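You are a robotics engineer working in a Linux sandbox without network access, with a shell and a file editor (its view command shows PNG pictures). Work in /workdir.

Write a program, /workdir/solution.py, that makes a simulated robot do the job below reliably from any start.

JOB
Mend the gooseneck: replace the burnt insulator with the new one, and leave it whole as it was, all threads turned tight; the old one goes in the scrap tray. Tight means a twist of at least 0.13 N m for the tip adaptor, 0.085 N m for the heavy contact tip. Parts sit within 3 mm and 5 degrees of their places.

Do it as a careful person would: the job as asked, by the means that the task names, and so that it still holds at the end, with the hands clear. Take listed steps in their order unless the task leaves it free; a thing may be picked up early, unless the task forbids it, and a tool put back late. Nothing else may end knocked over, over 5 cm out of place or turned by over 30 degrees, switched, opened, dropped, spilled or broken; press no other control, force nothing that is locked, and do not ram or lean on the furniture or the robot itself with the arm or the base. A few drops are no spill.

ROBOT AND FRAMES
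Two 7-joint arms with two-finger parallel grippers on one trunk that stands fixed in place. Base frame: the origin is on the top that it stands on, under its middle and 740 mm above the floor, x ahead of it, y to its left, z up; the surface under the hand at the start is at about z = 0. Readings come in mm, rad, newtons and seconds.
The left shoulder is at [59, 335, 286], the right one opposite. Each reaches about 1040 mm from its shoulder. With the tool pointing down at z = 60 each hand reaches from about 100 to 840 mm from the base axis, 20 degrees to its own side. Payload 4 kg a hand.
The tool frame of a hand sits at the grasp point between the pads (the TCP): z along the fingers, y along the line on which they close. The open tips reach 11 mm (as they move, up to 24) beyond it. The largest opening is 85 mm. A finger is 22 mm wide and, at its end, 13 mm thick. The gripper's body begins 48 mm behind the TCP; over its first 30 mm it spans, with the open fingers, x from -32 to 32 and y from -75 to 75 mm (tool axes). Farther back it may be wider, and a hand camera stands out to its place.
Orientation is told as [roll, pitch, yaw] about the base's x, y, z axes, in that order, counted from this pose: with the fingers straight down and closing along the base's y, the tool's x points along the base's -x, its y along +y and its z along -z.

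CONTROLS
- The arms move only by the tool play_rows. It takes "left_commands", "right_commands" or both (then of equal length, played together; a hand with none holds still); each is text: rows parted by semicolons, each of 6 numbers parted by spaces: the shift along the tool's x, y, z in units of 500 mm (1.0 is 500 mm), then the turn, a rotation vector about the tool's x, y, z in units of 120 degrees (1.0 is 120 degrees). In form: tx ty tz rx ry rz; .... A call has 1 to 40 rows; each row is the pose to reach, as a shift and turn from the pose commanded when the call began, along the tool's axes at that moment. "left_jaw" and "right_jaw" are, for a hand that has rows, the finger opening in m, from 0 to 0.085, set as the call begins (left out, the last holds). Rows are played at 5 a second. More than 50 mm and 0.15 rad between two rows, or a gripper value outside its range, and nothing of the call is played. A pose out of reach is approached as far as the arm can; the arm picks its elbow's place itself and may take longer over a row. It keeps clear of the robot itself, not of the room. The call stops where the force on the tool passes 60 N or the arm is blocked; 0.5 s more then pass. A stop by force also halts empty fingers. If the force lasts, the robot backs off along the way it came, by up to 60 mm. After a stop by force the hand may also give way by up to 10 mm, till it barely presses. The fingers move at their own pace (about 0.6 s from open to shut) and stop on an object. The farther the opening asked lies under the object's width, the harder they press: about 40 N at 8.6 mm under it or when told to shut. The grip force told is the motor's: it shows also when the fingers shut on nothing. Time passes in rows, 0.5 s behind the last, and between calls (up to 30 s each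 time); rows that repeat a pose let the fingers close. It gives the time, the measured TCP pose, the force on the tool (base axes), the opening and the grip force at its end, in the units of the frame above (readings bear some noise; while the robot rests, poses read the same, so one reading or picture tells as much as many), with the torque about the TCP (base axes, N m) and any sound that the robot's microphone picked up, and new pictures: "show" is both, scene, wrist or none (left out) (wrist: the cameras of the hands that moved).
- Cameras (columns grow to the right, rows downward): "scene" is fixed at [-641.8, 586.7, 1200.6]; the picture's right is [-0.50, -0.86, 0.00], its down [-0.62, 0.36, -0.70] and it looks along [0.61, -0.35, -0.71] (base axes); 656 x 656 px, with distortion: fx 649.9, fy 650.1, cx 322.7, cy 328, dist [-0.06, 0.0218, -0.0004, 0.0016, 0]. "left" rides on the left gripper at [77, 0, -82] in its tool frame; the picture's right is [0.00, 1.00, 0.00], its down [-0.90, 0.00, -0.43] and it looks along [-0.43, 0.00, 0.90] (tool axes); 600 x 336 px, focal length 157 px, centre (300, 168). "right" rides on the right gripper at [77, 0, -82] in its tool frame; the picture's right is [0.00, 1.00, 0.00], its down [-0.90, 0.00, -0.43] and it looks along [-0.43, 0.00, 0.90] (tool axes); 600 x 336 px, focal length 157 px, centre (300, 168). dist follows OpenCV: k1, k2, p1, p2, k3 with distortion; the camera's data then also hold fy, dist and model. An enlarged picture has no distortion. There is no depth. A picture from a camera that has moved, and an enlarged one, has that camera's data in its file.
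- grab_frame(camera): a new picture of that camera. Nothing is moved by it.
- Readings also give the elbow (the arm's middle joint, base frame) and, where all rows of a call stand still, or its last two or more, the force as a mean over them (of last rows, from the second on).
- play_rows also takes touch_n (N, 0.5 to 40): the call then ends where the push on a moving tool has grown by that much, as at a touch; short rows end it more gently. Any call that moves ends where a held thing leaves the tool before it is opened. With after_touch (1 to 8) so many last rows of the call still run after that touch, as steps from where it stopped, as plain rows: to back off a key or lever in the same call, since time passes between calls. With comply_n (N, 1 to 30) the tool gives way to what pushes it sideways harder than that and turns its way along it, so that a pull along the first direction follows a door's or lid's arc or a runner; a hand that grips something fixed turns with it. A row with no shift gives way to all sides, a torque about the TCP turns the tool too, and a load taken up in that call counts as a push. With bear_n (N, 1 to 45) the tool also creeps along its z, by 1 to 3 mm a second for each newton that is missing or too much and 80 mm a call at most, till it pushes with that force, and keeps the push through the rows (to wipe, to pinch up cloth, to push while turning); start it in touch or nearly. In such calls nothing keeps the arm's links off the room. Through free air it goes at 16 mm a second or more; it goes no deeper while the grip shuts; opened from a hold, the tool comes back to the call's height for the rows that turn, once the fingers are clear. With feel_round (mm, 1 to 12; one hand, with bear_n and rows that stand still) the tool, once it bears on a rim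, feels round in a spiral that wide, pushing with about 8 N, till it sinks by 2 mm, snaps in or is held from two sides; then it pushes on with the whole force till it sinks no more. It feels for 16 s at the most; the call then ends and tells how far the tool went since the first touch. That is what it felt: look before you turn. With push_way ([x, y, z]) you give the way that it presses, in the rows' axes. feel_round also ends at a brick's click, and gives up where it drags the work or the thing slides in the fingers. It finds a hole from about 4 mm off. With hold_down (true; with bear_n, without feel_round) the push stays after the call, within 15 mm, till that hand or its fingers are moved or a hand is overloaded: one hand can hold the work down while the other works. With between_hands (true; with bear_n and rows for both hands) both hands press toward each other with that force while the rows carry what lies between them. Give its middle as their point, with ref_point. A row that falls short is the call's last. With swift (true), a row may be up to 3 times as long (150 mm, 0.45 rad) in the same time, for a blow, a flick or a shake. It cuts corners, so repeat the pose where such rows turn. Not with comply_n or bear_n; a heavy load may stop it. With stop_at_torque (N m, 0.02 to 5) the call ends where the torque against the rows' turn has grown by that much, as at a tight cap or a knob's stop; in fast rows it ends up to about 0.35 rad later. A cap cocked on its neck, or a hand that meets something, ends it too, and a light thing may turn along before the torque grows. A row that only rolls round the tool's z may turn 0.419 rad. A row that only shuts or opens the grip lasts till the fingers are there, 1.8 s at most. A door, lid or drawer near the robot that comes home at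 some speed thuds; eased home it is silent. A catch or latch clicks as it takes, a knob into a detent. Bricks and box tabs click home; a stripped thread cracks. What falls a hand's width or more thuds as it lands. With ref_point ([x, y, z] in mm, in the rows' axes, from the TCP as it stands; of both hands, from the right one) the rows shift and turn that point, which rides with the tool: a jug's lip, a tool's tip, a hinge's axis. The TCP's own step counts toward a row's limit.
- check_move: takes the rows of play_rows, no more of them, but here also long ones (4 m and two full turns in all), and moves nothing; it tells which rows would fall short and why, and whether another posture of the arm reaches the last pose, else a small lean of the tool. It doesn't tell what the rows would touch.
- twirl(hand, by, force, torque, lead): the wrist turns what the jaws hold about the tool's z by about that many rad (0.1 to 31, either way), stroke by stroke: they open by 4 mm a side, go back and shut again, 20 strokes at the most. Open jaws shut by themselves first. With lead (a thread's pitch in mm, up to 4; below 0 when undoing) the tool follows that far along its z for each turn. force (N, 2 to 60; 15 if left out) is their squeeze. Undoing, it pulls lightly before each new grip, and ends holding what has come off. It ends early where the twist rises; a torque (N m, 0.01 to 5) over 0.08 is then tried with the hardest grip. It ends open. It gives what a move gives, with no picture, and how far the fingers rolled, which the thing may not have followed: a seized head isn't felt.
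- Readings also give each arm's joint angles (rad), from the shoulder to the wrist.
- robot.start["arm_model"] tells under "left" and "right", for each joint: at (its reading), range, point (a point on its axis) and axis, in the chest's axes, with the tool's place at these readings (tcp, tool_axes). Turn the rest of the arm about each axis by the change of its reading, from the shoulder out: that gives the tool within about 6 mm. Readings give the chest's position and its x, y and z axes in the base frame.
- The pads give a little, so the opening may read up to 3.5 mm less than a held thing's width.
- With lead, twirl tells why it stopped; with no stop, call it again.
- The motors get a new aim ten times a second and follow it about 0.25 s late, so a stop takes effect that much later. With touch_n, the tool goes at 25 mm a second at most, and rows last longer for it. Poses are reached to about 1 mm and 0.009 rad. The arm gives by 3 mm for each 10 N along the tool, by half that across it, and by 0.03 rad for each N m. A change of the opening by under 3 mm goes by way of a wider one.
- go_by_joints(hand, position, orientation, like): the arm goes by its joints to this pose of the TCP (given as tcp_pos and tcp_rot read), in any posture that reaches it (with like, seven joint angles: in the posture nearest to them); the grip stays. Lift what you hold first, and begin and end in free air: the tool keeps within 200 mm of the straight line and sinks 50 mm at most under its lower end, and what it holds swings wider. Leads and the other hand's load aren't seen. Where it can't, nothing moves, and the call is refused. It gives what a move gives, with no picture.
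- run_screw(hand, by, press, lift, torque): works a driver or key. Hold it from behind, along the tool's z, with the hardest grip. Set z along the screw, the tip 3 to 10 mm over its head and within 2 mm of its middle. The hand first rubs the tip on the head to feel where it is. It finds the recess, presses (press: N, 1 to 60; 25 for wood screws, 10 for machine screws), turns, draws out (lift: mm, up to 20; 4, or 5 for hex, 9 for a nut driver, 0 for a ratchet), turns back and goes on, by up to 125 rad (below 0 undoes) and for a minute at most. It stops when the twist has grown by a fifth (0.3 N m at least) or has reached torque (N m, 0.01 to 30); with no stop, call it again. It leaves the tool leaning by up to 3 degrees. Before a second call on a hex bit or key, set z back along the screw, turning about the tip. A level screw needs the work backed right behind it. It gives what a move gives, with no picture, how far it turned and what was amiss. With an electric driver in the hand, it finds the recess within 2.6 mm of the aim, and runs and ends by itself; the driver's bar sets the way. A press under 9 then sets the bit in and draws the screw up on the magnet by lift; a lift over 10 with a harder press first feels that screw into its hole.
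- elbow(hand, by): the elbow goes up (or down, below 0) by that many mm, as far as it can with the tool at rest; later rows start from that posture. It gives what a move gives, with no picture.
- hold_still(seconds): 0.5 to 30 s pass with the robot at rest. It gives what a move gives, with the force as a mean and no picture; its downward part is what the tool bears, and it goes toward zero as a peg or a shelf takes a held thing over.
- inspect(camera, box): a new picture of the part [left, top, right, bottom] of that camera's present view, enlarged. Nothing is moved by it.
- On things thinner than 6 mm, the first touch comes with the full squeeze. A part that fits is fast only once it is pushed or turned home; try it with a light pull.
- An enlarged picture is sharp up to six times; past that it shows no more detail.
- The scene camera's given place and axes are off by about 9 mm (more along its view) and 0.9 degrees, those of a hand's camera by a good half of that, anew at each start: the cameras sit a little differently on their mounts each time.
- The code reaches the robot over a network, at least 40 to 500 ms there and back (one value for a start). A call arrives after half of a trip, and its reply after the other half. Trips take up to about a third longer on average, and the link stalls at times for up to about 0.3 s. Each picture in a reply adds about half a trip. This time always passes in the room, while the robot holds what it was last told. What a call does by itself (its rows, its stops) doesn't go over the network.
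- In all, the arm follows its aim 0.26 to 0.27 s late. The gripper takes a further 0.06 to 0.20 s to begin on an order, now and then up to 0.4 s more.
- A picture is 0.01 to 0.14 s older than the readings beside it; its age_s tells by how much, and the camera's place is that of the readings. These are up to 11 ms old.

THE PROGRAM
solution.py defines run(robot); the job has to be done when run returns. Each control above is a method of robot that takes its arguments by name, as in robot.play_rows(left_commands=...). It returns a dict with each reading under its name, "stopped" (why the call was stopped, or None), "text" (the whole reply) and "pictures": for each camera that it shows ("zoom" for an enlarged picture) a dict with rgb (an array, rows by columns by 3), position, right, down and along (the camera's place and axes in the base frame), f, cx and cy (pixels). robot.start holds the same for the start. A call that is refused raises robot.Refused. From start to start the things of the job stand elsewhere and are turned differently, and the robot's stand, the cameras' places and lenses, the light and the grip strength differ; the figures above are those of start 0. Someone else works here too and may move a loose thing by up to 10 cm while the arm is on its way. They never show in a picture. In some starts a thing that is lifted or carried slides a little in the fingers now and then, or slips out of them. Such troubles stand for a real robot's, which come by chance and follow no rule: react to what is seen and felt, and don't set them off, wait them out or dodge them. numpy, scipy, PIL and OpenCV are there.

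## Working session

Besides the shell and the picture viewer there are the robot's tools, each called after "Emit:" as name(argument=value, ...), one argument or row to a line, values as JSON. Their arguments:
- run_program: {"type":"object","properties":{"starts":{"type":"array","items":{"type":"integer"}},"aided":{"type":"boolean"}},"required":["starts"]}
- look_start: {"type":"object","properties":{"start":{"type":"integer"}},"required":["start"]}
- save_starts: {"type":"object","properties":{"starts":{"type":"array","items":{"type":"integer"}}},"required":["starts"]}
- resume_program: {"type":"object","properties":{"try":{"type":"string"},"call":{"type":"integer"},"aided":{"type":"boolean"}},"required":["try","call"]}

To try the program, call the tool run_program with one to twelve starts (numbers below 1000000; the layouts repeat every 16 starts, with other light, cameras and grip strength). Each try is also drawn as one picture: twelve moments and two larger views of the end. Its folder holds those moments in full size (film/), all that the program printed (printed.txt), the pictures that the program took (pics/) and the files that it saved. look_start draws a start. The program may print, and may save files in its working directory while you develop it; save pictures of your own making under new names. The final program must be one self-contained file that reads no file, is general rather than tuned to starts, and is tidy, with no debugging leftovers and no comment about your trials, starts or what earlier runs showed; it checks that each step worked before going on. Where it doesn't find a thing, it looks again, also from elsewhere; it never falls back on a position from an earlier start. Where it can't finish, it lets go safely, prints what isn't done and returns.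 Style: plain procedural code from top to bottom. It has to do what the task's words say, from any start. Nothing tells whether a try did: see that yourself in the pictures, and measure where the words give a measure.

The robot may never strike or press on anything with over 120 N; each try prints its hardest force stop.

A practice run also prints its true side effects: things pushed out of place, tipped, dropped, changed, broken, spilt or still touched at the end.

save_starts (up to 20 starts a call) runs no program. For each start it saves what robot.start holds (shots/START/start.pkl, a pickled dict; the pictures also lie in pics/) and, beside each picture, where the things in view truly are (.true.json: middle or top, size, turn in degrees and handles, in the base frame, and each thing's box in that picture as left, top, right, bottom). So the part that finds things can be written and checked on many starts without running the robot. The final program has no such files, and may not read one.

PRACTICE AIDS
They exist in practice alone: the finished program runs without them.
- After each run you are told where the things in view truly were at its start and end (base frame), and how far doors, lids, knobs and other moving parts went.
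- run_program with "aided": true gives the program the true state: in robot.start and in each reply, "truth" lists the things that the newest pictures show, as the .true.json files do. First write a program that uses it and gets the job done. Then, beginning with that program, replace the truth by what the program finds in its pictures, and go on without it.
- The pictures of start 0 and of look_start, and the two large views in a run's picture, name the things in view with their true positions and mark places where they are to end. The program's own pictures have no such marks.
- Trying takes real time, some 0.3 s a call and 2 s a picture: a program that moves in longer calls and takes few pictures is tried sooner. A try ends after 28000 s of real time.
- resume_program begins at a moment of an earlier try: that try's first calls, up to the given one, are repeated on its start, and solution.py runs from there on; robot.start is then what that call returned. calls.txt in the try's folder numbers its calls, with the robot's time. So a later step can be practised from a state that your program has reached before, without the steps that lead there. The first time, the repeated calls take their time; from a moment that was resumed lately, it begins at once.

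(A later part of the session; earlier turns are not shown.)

View /workdir/pics/scenes0.png

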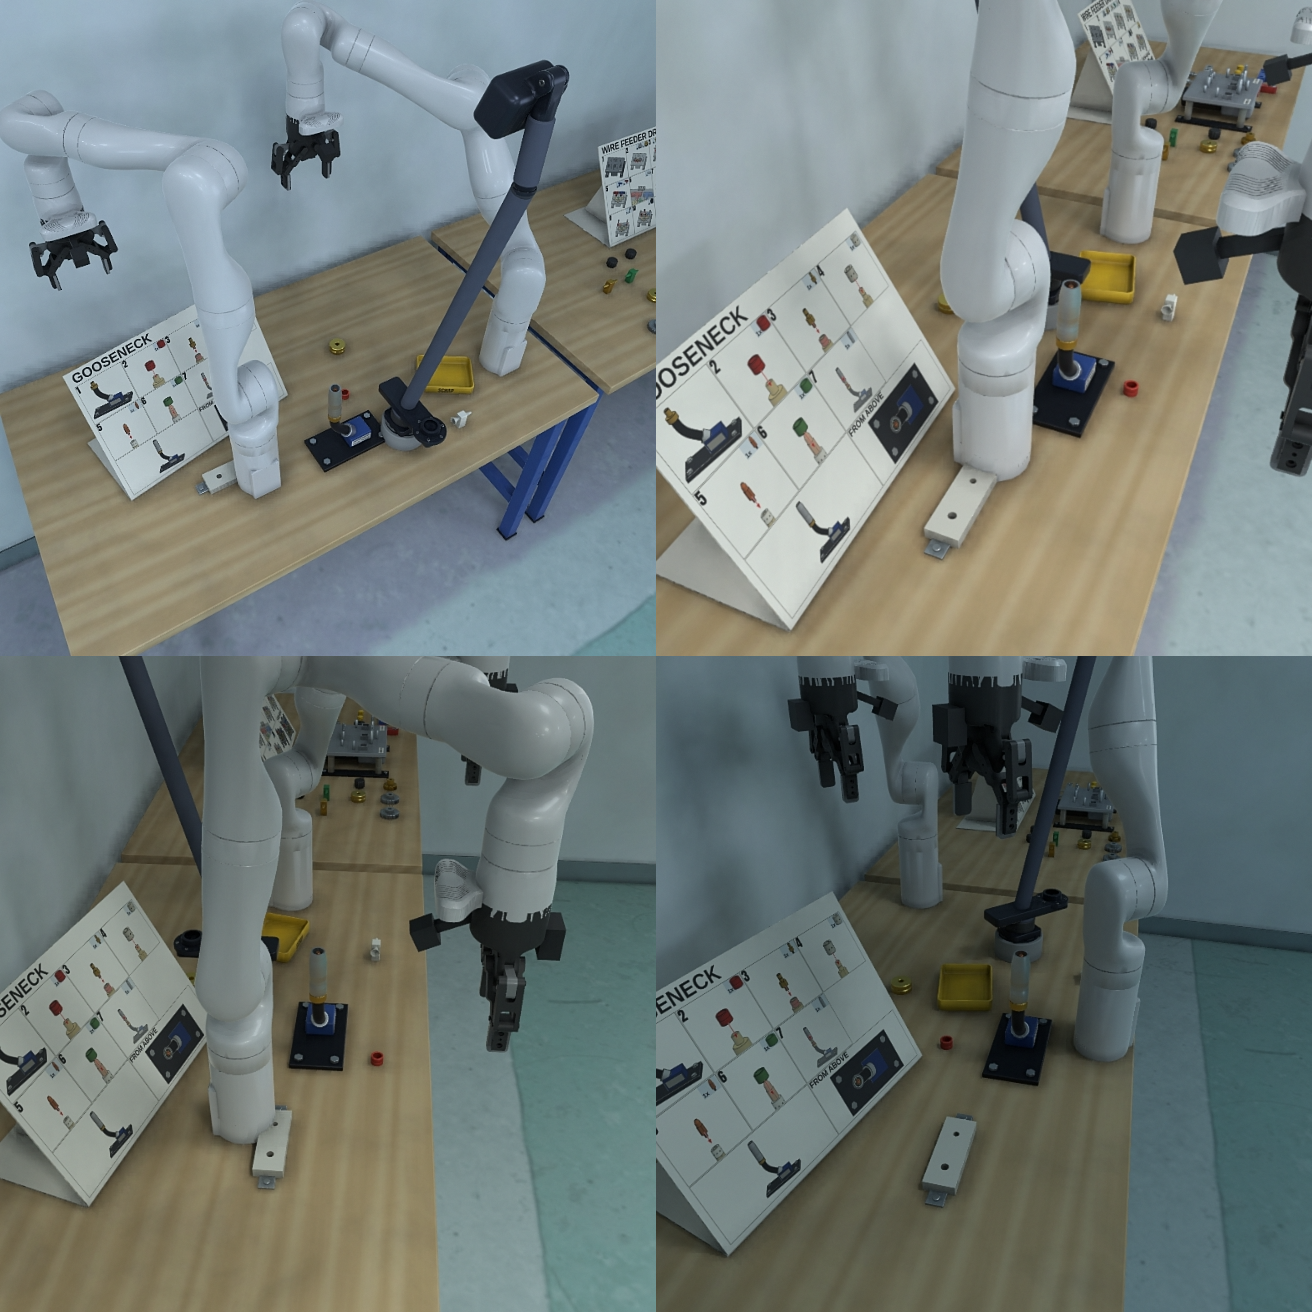

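View /workdir/pics/scenes1.png

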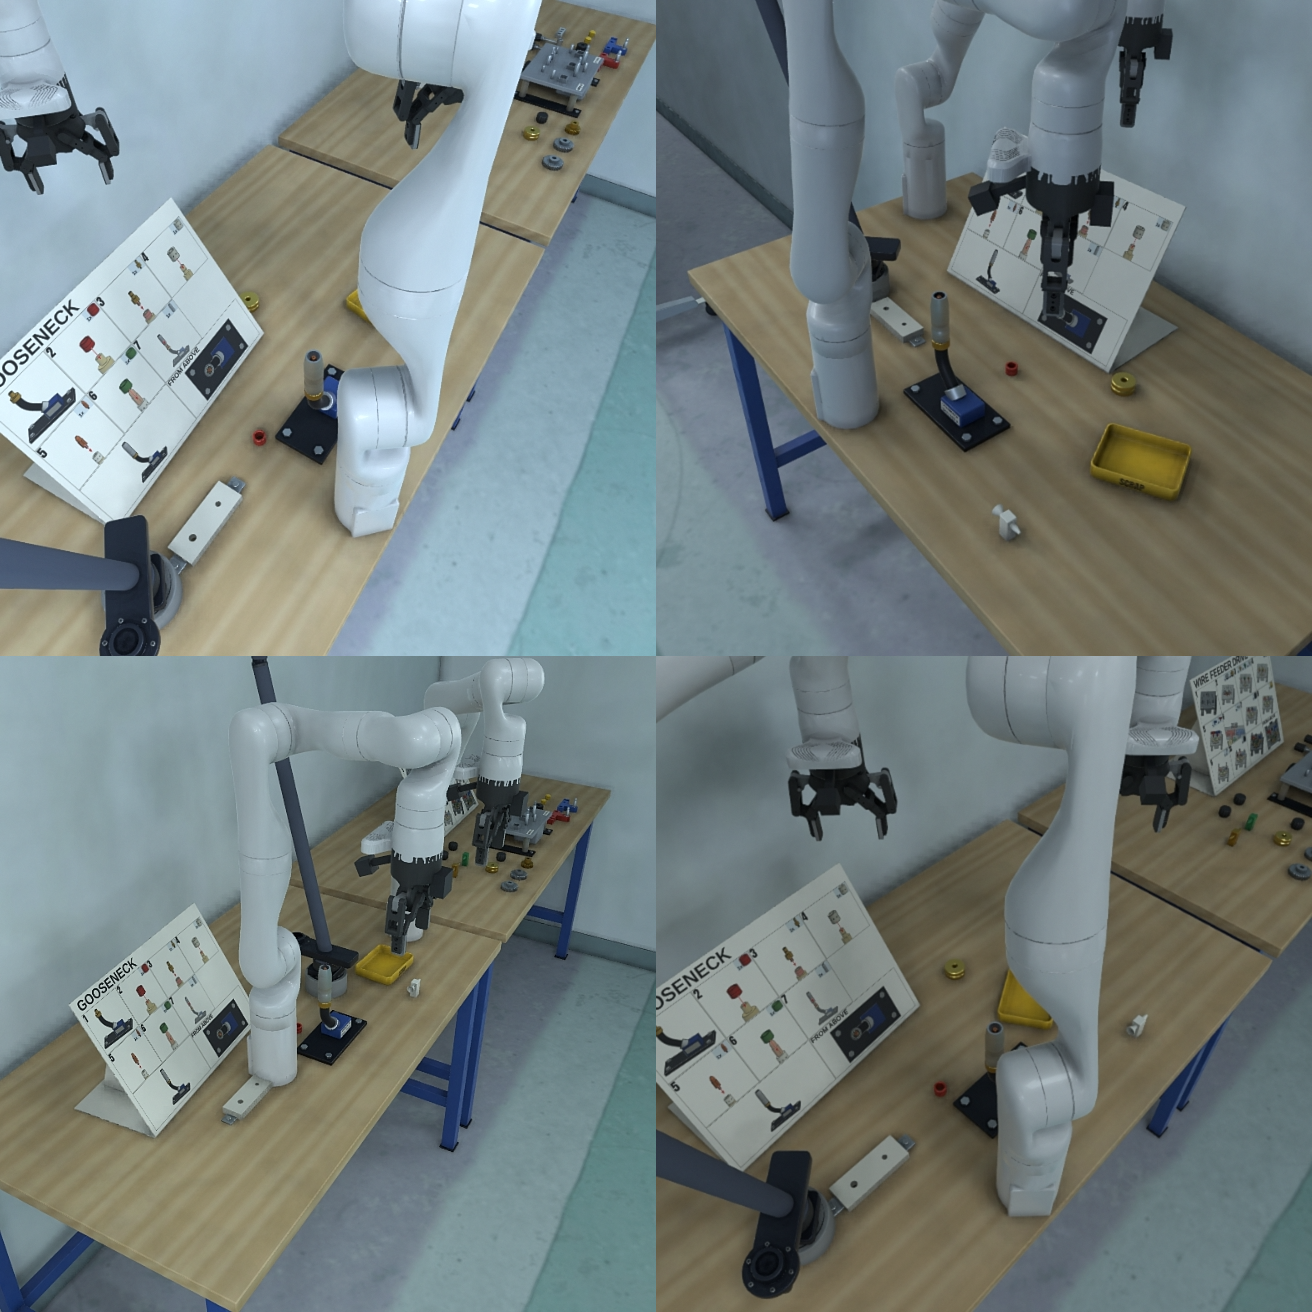

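View /workdir/pics/scenes2.png

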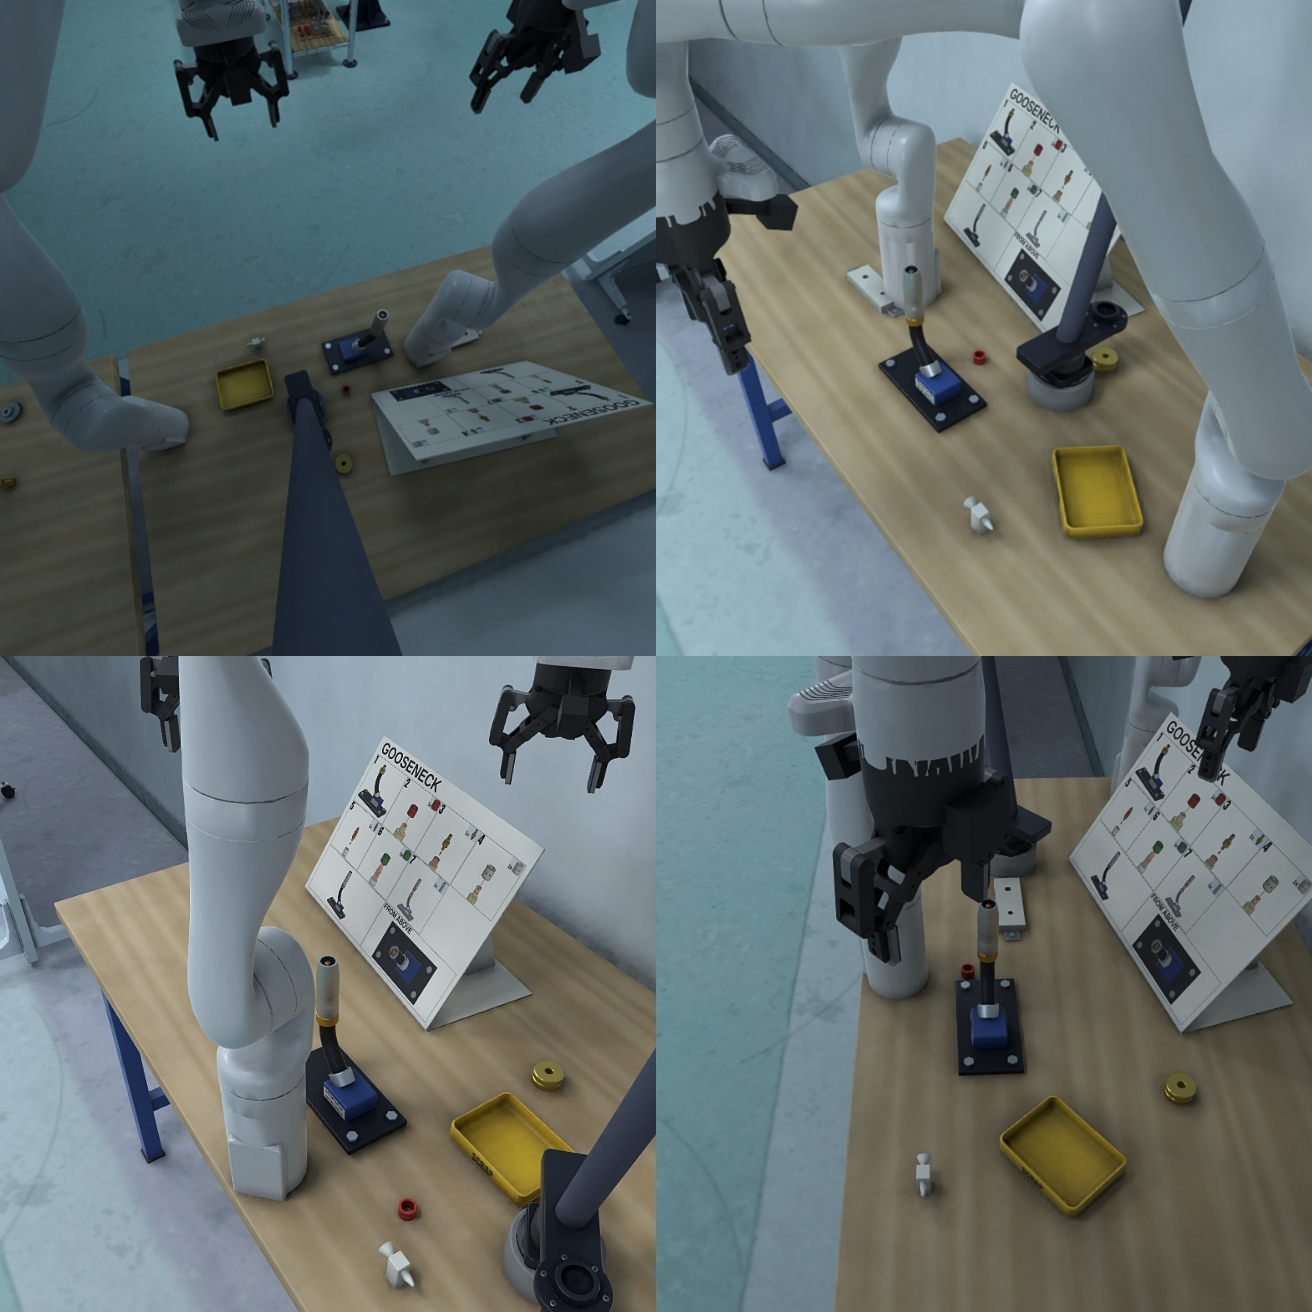

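View /workdir/pics/scenes3.png

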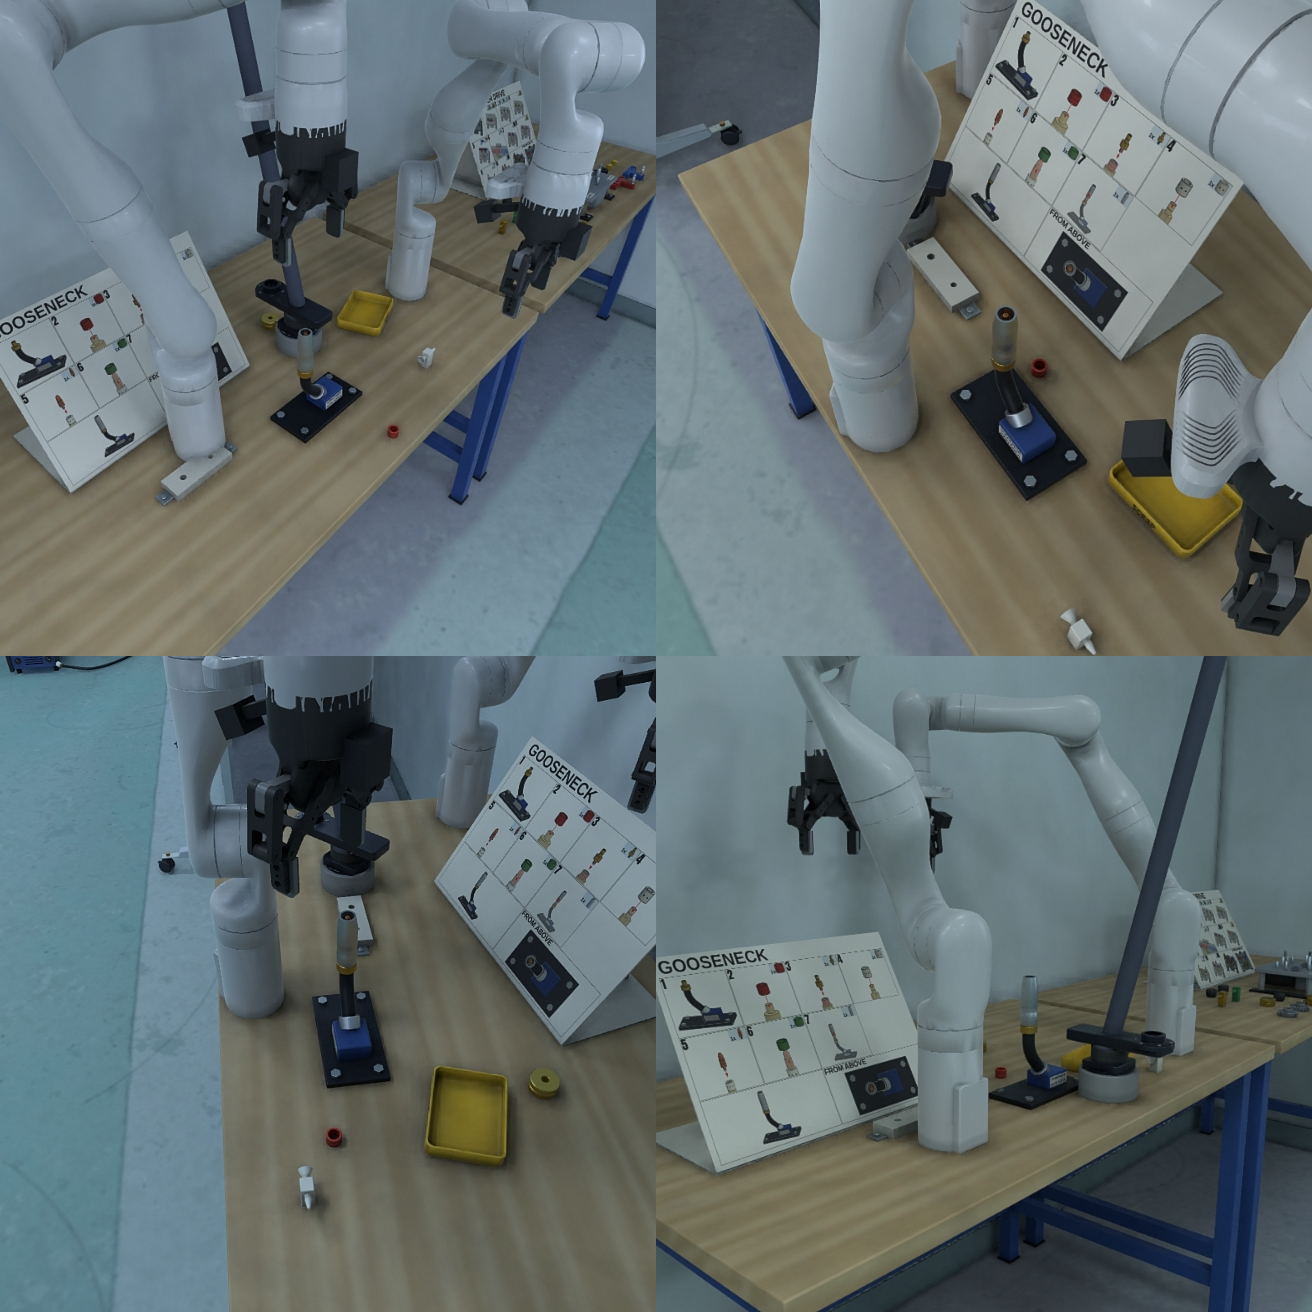

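```bash
cd /workdir; python3 -c "
import pickle, json, numpy as np
for i in range(16):
    s=pickle.load(open(f'shots/{i}/start.pkl','rb'))
    t=json.load(open(f'shots/{i}/pics/000_scene.true.json'))
    p=s['pictures']['scene']
    print(i,'L',s['left_tcp_pos'],s['left_tcp_rot'],'R',s['right_tcp_pos'],s['right_tcp_rot'],'cam',p['position'],p['f'],p['along'], s['chest position'], s['pictures']['left']['f'],s['pictures']['left']['rgb'].shape)
    for th in t['things']:
        print('    ',th['name'],th.get('centre',th.get('top')),th['size'],th['yaw'],th.get('tilt'),th.get('box'))
"
```

```text
0 L [360.4, 515.7, 416.9] [0.0, 0.0, 0.0] R [375.2, 29.0, 461.8] [0.0, 0.0, 0.0] cam [-641.8  586.7 1200.6] 649.9 [ 0.6052 -0.3534 -0.7133] [0.0, 0.0, 285.6] 157.1 (336, 600, 3)
     insulator [153.0, 58.0, 8.0] [21.0, 21.0, 16.0] -95.0 0 [341, 389, 350, 400]
     push-on nozzle [42.0, 155.0, 165.0] [28.0, 28.0, 80.0] -90.0 0 [328, 384, 342, 418]
     scrap [82.0, -179.0, 4.0] [124.0, 94.0] -124.0 None None
     leaflet [272.0, 398.0, 133.0] [420.0, 193.0, 265.0] -78.0 0 [63, 304, 288, 501]
1 L [368.9, -72.9, 359.9] [0.0, 0.0, 0.0] R [369.3, -559.5, 381.6] [0.0, 0.0, 0.0] cam [ 331.8 -983.4  721. ] 758.8 [-0.3349  0.7409 -0.5821] [-0.0, -0.1, 285.8] 157.1 (336, 600, 3)
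     insulator [190.0, -135.0, 8.0] [21.0, 21.0, 16.0] 34.0 0 [467, 380, 482, 397]
     push-on nozzle [108.0, -205.0, 165.0] [28.0, 28.0, 80.0] 90.0 0 [400, 279, 425, 342]
     scrap [72.0, 135.0, 4.0] [124.0, 94.0] 103.0 None None
     inlet guide [198.0, 75.0, 20.0] [50.0, 18.0, 40.0] 88.0 0 [505, 294, 522, 321]
2 L [376.1, -7.3, 454.4] [0.0, 0.0, 0.0] R [375.0, -509.3, 380.0] [0.0, 0.0, 0.0] cam [  248.  -1196.8   925.8] 823.9 [-0.0654  0.8023 -0.5934] [-0.1, -0.1, 285.7] 157.1 (336, 600, 3)
     insulator [258.0, -177.0, 8.0] [21.0, 21.0, 16.0] -85.0 0 [370, 395, 384, 410]
     push-on nozzle [158.0, -155.0, 165.0] [28.0, 28.0, 80.0] 90.0 0 [309, 291, 327, 341]
3 L [309.8, 339.9, 439.5] [0.0, 0.0, 0.0] R [373.0, 48.9, 413.1] [0.0, 0.0, 0.0] cam [693.2 941.3 655.4] 624.4 [-0.4529 -0.7147 -0.533 ] [-0.1, -0.0, 285.9] 157.1 (336, 600, 3)
     insulator [286.0, 198.0, 8.0] [21.0, 21.0, 16.0] 152.0 0 [284, 380, 297, 394]
     heavy contact tip [210.0, 292.0, 182.0] [14.0, 12.0, 41.0] -135.0 0 None
     push-on nozzle [210.0, 292.0, 165.0] [28.0, 28.0, 80.0] -135.0 0 [353, 294, 374, 348]
     scrap [173.0, 74.0, 4.0] [124.0, 94.0] -122.0 None None
     grooved drive roll [274.0, 2.0, 10.0] [40.0, 40.0, 20.0] -141.0 0 [235, 320, 256, 339]
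     leaflet [565.0, 223.0, 133.0] [420.0, 193.0, 265.0] -150.0 0 [-16, 235, 267, 603]
4 L [460.0, -3.8, 360.4] [-0.002, -0.001, 0.0] R [355.6, -498.5, 423.5] [0.0, -0.002, 0.0] cam [-251.5 -190.   851.6] 578.3 [ 0.6107 -0.1367 -0.78  ] [0.0, 0.1, 285.8] 157.1 (336, 600, 3)
     insulator [203.0, -194.0, 8.0] [21.0, 21.0, 16.0] 160.0 0 [253, 430, 266, 446]
     heavy contact tip [203.0, -285.0, 182.0] [14.0, 12.0, 41.0] -45.0 0 [309, 355, 318, 362]
     push-on nozzle [203.0, -285.0, 165.0] [28.0, 28.0, 80.0] -45.0 0 [303, 349, 324, 396]
     scrap [442.0, -482.0, 4.0] [124.0, 94.0] -56.0 None None
     leaflet [319.0, -28.0, 133.0] [420.0, 193.0, 265.0] -41.0 0 [-14, 196, 264, 527]
     inlet guide [337.0, -547.0, 20.0] [50.0, 18.0, 40.0] -47.0 0 None
     grooved drive roll [493.0, -221.0, 10.0] [40.0, 40.0, 20.0] -51.0 0 [239, 292, 259, 313]
     scrap tray [442.0, -482.0, 13.0] [130.0, 100.0, 25.0] -56.0 0 [346, 289, 373, 326]
5 L [458.7, -31.4, 406.6] [0.0, 0.0, 0.0] R [377.6, -500.5, 388.6] [0.0, 0.0, 0.0] cam [  398.3 -1269.7   903.5] 823.9 [-0.1195  0.7889 -0.6027] [-0.0, 0.2, 285.7] 157.1 (336, 600, 3)
     insulator [306.0, -204.0, 8.0] [21.0, 21.0, 16.0] -3.0 0 [350, 362, 362, 376]
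     heavy contact tip [203.0, -285.0, 182.0] [14.0, 12.0, 41.0] -45.0 0 None
     push-on nozzle [203.0, -285.0, 165.0] [28.0, 28.0, 80.0] -45.0 0 [274, 291, 293, 344]
     scrap [518.0, -395.0, 4.0] [124.0, 94.0] -16.0 None None
     leaflet [371.0, 20.0, 133.0] [420.0, 193.0, 265.0] -40.0 0 [291, 127, 531, 374]
     inlet guide [337.0, -547.0, 20.0] [50.0, 18.0, 40.0] -47.0 0 [336, 504, 365, 542]
     scrap tray [518.0, -395.0, 13.0] [130.0, 100.0, 25.0] -16.0 0 [434, 423, 536, 501]
     grooved drive roll [493.0, -221.0, 10.0] [40.0, 40.0, 20.0] -51.0 0 [455, 372, 480, 397]
6 L [372.4, -52.7, 462.4] [0.0, 0.0, 0.0] R [365.8, -401.7, 456.6] [0.0, 0.0, 0.0] cam [  769.3 -1434.5  1099. ] 823.9 [-0.3909  0.7384 -0.5495] [-0.2, -0.1, 285.8] 157.1 (336, 600, 3)
     insulator [28.0, -184.0, 8.0] [21.0, 21.0, 16.0] -139.0 0 [297, 367, 302, 377]
     push-on nozzle [108.0, -205.0, 165.0] [28.0, 28.0, 80.0] 90.0 0 [318, 309, 332, 347]
     scrap [86.0, 143.0, 4.0] [124.0, 94.0] 86.0 None None
7 L [453.0, -78.8, 360.1] [0.0, 0.0, 0.0] R [412.8, -472.0, 392.4] [0.0, 0.0, 0.0] cam [-286.6 -249.2  878.5] 600.4 [ 0.6516  0.     -0.7586] [-0.2, 0.0, 285.9] 157.1 (336, 600, 3)
     insulator [226.0, -198.0, 8.0] [21.0, 21.0, 16.0] 55.0 0 [278, 425, 291, 441]
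     heavy contact tip [203.0, -285.0, 182.0] [14.0, 12.0, 41.0] -45.0 0 [335, 371, 343, 377]
     push-on nozzle [203.0, -285.0, 165.0] [28.0, 28.0, 80.0] -45.0 0 [329, 365, 349, 412]
     scrap [420.0, -362.0, 4.0] [124.0, 94.0] -15.0 None None
     leaflet [306.0, 50.0, 133.0] [420.0, 193.0, 265.0] -39.0 0 [-15, 206, 264, 517]
     grooved drive roll [493.0, -221.0, 10.0] [40.0, 40.0, 20.0] -51.0 0 [288, 303, 309, 324]
     inlet guide [337.0, -547.0, 20.0] [50.0, 18.0, 40.0] -47.0 0 [470, 358, 491, 382]
     scrap tray [420.0, -362.0, 13.0] [130.0, 100.0, 25.0] -15.0 0 [341, 312, 397, 374]
8 L [374.4, -36.6, 468.4] [0.0, 0.0, 0.0] R [307.1, -448.2, 467.1] [0.0, 0.0, 0.0] cam [-102.3  -18.2  788. ] 316.7 [ 0.3456 -0.1089 -0.932 ] [-0.1, 0.1, 285.9] 157.1 (336, 600, 3)
     insulator [17.0, -106.0, 8.0] [21.0, 21.0, 16.0] 128.0 0 [341, 385, 350, 395]
     heavy contact tip [108.0, -205.0, 182.0] [14.0, 12.0, 41.0] 90.0 0 [379, 313, 385, 319]
     push-on nozzle [108.0, -205.0, 165.0] [28.0, 28.0, 80.0] 90.0 0 [371, 309, 388, 335]
     scrap [106.0, 129.0, 4.0] [124.0, 94.0] 88.0 None None
9 L [459.9, -2.6, 360.2] [0.0, 0.0, 0.0] R [405.3, -478.2, 415.8] [0.0, -0.002, 0.0] cam [557.9 505.1 778.3] 697.8 [-0.4513 -0.5971 -0.6631] [0.3, 0.2, 285.7] 157.1 (336, 600, 3)
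     insulator [64.0, -121.0, 8.0] [21.0, 21.0, 16.0] -170.0 0 [317, 350, 330, 366]
     push-on nozzle [158.0, -155.0, 165.0] [28.0, 28.0, 80.0] 90.0 0 [246, 264, 268, 320]
     scrap [96.0, 177.0, 4.0] [124.0, 94.0] 56.0 None None
     inlet guide [248.0, 125.0, 20.0] [50.0, 18.0, 40.0] 88.0 0 [307, 496, 337, 535]
10 L [306.5, 448.6, 413.7] [0.0, 0.0, 0.0] R [369.3, 71.7, 386.1] [0.0, 0.0, 0.0] cam [-452.3  153.3  743.4] 726.5 [ 0.7451  0.1645 -0.6463] [0.0, 0.1, 285.6] 157.1 (336, 600, 3)
     insulator [31.0, 159.0, 8.0] [21.0, 21.0, 16.0] -153.0 0 [398, 542, 417, 565]
     heavy contact tip [210.0, 292.0, 182.0] [14.0, 12.0, 41.0] -135.0 0 [324, 305, 332, 310]
     push-on nozzle [210.0, 292.0, 165.0] [28.0, 28.0, 80.0] -135.0 0 [316, 299, 339, 363]
     scrap [142.0, 45.0, 4.0] [124.0, 94.0] -135.0 None None
     leaflet [555.0, 228.0, 133.0] [420.0, 193.0, 265.0] -142.0 0 [304, 79, 545, 376]
     grooved drive roll [274.0, 2.0, 10.0] [40.0, 40.0, 20.0] -141.0 0 [531, 405, 564, 436]
     scrap tray [142.0, 45.0, 13.0] [130.0, 100.0, 25.0] -135.0 0 [449, 436, 577, 551]
11 L [369.8, -69.1, 388.7] [0.0, 0.0, 0.0] R [354.3, -521.9, 439.5] [0.0, 0.0, 0.0] cam [ 637.3 -781.5  781.1] 688.5 [-0.4452  0.5027 -0.741 ] [-0.2, -0.0, 285.8] 157.1 (336, 600, 3)
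     insulator [137.0, -255.0, 8.0] [21.0, 21.0, 16.0] -146.0 0 [305, 307, 319, 324]
     heavy contact tip [203.0, -285.0, 182.0] [14.0, 12.0, 41.0] -45.0 0 [329, 248, 336, 253]
     push-on nozzle [203.0, -285.0, 165.0] [28.0, 28.0, 80.0] -45.0 0 [321, 243, 343, 300]
     scrap [435.0, -405.0, 4.0] [124.0, 94.0] -6.0 None None
     leaflet [309.0, 54.0, 133.0] [420.0, 193.0, 265.0] -30.0 0 [412, 56, 661, 379]
     inlet guide [337.0, -547.0, 20.0] [50.0, 18.0, 40.0] -47.0 0 [260, 497, 276, 540]
     grooved drive roll [493.0, -221.0, 10.0] [40.0, 40.0, 20.0] -51.0 0 [507, 416, 540, 449]
12 L [458.6, -32.4, 360.4] [0.0, 0.0, 0.0] R [265.0, -266.9, 467.8] [0.002, 0.0, 0.0] cam [ 678.3 -729.7  818.8] 586.1 [-0.5151  0.6012 -0.6109] [-0.1, 0.1, 285.7] 157.1 (336, 600, 3)
     insulator [308.0, -80.0, 8.0] [21.0, 21.0, 16.0] 30.0 0 [387, 424, 400, 439]
     heavy contact tip [158.0, -155.0, 182.0] [14.0, 12.0, 41.0] 90.0 0 None
     push-on nozzle [158.0, -155.0, 165.0] [28.0, 28.0, 80.0] 90.0 0 [297, 328, 313, 373]
     scrap [51.0, 172.0, 4.0] [124.0, 94.0] 110.0 None None
     inlet guide [248.0, 125.0, 20.0] [50.0, 18.0, 40.0] 88.0 0 [417, 347, 435, 369]
13 L [372.6, -51.3, 359.8] [0.0, 0.0, 0.0] R [410.7, -560.1, 381.6] [0.0, 0.0, 0.0] cam [ 261.4 -787.9  905.7] 820.5 [-0.1137  0.5646 -0.8175] [0.1, 0.1, 285.8] 157.1 (336, 600, 3)
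     insulator [241.0, -220.0, 8.0] [21.0, 21.0, 16.0] 135.0 0 [375, 358, 391, 378]
     heavy contact tip [203.0, -285.0, 182.0] [14.0, 12.0, 41.0] -45.0 0 [344, 313, 355, 320]
     push-on nozzle [203.0, -285.0, 165.0] [28.0, 28.0, 80.0] -45.0 0 [335, 305, 362, 365]
     scrap [424.0, -359.0, 4.0] [124.0, 94.0] -40.0 None None
     leaflet [251.0, 27.0, 133.0] [420.0, 193.0, 265.0] -42.0 0 [288, -9, 589, 362]
     inlet guide [337.0, -547.0, 20.0] [50.0, 18.0, 40.0] -47.0 0 [404, 607, 441, 655]
     grooved drive roll [493.0, -221.0, 10.0] [40.0, 40.0, 20.0] -51.0 0 None
     scrap tray [424.0, -359.0, 13.0] [130.0, 100.0, 25.0] -40.0 0 [451, 430, 587, 559]
14 L [459.5, -25.5, 360.3] [-0.002, 0.0, 0.0] R [294.5, -456.6, 429.0] [0.0, 0.0, 0.0] cam [ 585.3 -834.3  754.5] 660.7 [-0.425   0.5632 -0.7086] [0.1, 0.1, 285.8] 157.1 (336, 600, 3)
     insulator [313.0, -461.0, 8.0] [21.0, 21.0, 16.0] -149.0 0 [326, 472, 342, 492]
     heavy contact tip [203.0, -285.0, 182.0] [14.0, 12.0, 41.0] -45.0 0 [344, 260, 351, 264]
     push-on nozzle [203.0, -285.0, 165.0] [28.0, 28.0, 80.0] -45.0 0 [336, 254, 358, 311]
     scrap [433.0, -331.0, 4.0] [124.0, 94.0] -64.0 None None
     leaflet [361.0, 58.0, 133.0] [420.0, 193.0, 265.0] -33.0 0 [433, 80, 660, 392]
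     grooved drive roll [493.0, -221.0, 10.0] [40.0, 40.0, 20.0] -51.0 0 [528, 412, 560, 444]
     inlet guide [337.0, -547.0, 20.0] [50.0, 18.0, 40.0] -47.0 0 [298, 510, 315, 553]
15 L [342.3, 307.1, 409.4] [0.0, 0.0, 0.0] R [460.0, 8.6, 360.7] [0.002, -0.002, 0.0] cam [-661.1 1101.7  432.5] 780.0 [ 0.6307 -0.7548 -0.1804] [-0.1, -0.2, 285.6] 157.1 (336, 600, 3)
     insulator [195.0, 49.0, 8.0] [21.0, 21.0, 16.0] 13.0 0 [339, 411, 350, 423]
     push-on nozzle [92.0, 105.0, 165.0] [28.0, 28.0, 80.0] -90.0 0 [365, 320, 382, 371]
     scrap [100.0, -129.0, 4.0] [124.0, 94.0] 97.0 None None
     leaflet [290.0, 414.0, 133.0] [420.0, 193.0, 265.0] -90.0 0 [-12, 276, 262, 522]
     grooved drive roll [342.0, -55.0, 10.0] [40.0, 40.0, 20.0] -96.0 0 [327, 384, 331, 397]
```

```bash
cd /workdir; cat > solution.py <<'E'
import numpy as np
from PIL import Image
def run(robot):
    print(robot.start.get('truth'))
    n=0
    for box in [(-0,280,110,390),(70,280,180,390),(150,275,260,385),(0,370,110,480),(70,360,180,470),(150,360,270,480),(50,420,170,540),(320,310,440,460),(190,430,280,500)]:
        r=robot.inspect(camera='scene',box=list(box))
        p=r['pictures']['zoom']
        print({k:(v if k!='rgb' else v.shape) for k,v in p.items()})
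    print(r['text'])
    print([k for k in r])
    print([m for m in dir(robot) if not m.startswith('_')])
E
```

```text
(no output)
```

Emit:
run_program(
  starts=[15],
  aided=true,
)

```text
start 15: the program ran to its end; ended at 2 s after 9 calls; force stops 0; side effects: none; picture: runs/003_start15/film.png
truly, at the start (base frame, mm): insulator middle [195.0, 49.0, 8.0], turned 13.0 degrees; push-on nozzle middle [92.0, 105.0, 165.0], turned -90.0 degrees; scrap top [100.0, -129.0, 4.0], turned 97.0 degrees; leaflet middle [290.0, 414.0, 133.0], turned -90.0 degrees; grooved drive roll middle [342.0, -55.0, 10.0], turned -96.0 degrees
truly, at the end (base frame, mm): insulator middle [195.0, 49.0, 8.0], turned 13.0 degrees; push-on nozzle middle [92.0, 105.0, 165.0], turned -90.0 degrees; scrap top [100.0, -129.0, 4.0], turned 97.0 degrees; leaflet middle [290.0, 414.0, 133.0], turned -90.0 degrees; grooved drive roll middle [342.0, -55.0, 10.0], turned -96.0 degrees
op_z': [0.0, 20.0]}]
{'position': array([-661.1, 1101.7,  432.5]), 'right': array([-0.7674, -0.6412,  0.    ]), 'down': array([-0.1156,  0.1384, -0.9836]), 'along': array([ 0.6307, -0.7548, -0.1804]), 'f': 4534.0, 'cx': 1899.2, 'cy': 286.5, 'age_s': 0.048, 'rgb': (656, 656, 3)}
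{'position': array([-661.1, 1101.7,  432.5]), 'right': array([-0.7674, -0.6412,  0.    ]), 'down': array([-0.1156,  0.1384, -0.9836]), 'along': array([ 0.6307, -0.7548, -0.1804]), 'f': 4581.5, 'cx': 1496.5, 'cy': 286.3, 'age_s': 0.041, 'rgb': (656, 656, 3)}
{'position': array([-661.1, 1101.7,  432.5]), 'right': array([-0.7674, -0.6412,  0.    ]), 'down': array([-0.1156,  0.1384, -0.9836]), 'along': array([ 0.6307, -0.7548, -0.1804]), 'f': 4623.2, 'cx': 1027.9, 'cy': 316.0, 'age_s': 0.081, 'rgb': (656, 656, 3)}
{'position': array([-661.1, 1101.7,  432.5]), 'right': array([-0.7674, -0.6412,  0.    ]), 'down': array([-0.1156,  0.1384, -0.9836]), 'along': array([ 0.6307, -0.7548, -0.1804]), 'f': 4513.9, 'cx': 1894.2, 'cy': -240.1, 'age_s': 0.065, 'rgb': (656, 656, 3)}
{'position': array([-661.1, 1101.7,  432.5]), 'right': array([-0.7674, -0.6412,  0.    ]), 'down': array([-0.1156,  0.1384, -0.9836]), 'along': array([ 0.6307, -0.7548, -0.1804]), 'f': 4564.4, 'cx': 1493.3, 'cy': -185.4, 'age_s': 0.048, 'rgb': (656, 656, 3)}
{'position': array([-661.1, 1101.7,  432.5]), 'right': array([-0.7674, -0.6412,  0.    ]), 'down': array([-0.1156,  0.1384, -0.9836]), 'along': array([ 0.6307, -0.7548, -0.1804]), 'f': 4226.5, 'cx': 941.9, 'cy': -173.1, 'age_s': 0.068, 'rgb': (656, 656, 3)}
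{'position': array([-661.1, 1101.7,  432.5]), 'right': array([-0.7674, -0.6412,  0.    ]), 'down': array([-0.1156,  0.1384, -0.9836]), 'along': array([ 0.6307, -0.7548, -0.1804]), 'f': 4157.4, 'cx': 1473.1, 'cy': -490.2, 'age_s': 0.061, 'rgb': (656, 656, 3)}
{'position': array([-661.1, 1101.7,  432.5]), 'right': array([-0.7674, -0.6412,  0.    ]), 'down': array([-0.1156,  0.1384, -0.9836]), 'along': array([ 0.6307, -0.7548, -0.1804]), 'f': 3404.2, 'cx': 77.4, 'cy': 78.5, 'age_s': 0.081, 'rgb': (656, 656, 3)}
{'position': array([-661.1, 1101.7,  432.5]), 'right': array([-0.7674, -0.6412,  0.    ]), 'down': array([-0.1156,  0.1384, -0.9836]), 'along': array([ 0.6307, -0.7548, -0.1804]), 'f': 5639.2, 'cx': 965.4, 'cy': -666.1, 'age_s': 0.064, 'rgb': (656, 656, 3)}
7.23 times; it has an f, cx and cy of its own
['stopped', 'text', '7.23 times; it has an f, cx and cy of its own', 'truth', 'pictures']
['Refused', 'start']
```

```bash
cd /workdir; ls -R runs/003_start15; cat > /workdir/sheet.py <<'E'
import sys
from PIL import Image
def sheet(out, files, cols, w=None):
    ims=[Image.open(f).convert('RGB') for f in files]
    if w: ims=[i.resize((w,int(i.height*w/i.width)),Image.LANCZOS) for i in ims]
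    W=max(i.width for i in ims);H=max(i.height for i in ims)
    rows=(len(ims)+cols-1)//cols
    s=Image.new('RGB',(W*cols,H*rows))
    for k,i in enumerate(ims): s.paste(i,((k%cols)*W,(k//cols)*H))
    s.save(out)
if __name__=='__main__':
    sheet(sys.argv[1],sys.argv[4:],int(sys.argv[2]),int(sys.argv[3]))
E
python3 sheet.py pics/a.png 3 560 $(ls runs/003_start15/pics/*zoom*.png)
```

```text
runs/003_start15:
calls.txt
film
film.png
pics
printed.txt
solution.py

runs/003_start15/film:
00_0s.png
01_0s.png
02_0s.png
03_0s.png
04_0s.png
05_0s.png
06_2s.png
07_2s.png
08_2s.png
09_2s.png
10_2s.png
11_2s.png

runs/003_start15/pics:
000_left.json
000_left.png
000_right.json
000_right.png
000_scene.json
000_scene.png
001_zoom.json
001_zoom.png
002_zoom.json
002_zoom.png
003_zoom.json
003_zoom.png
004_zoom.json
004_zoom.png
005_zoom.json
005_zoom.png
006_zoom.json
006_zoom.png
007_zoom.json
007_zoom.png
008_zoom.json
008_zoom.png
009_zoom.json
009_zoom.png
```

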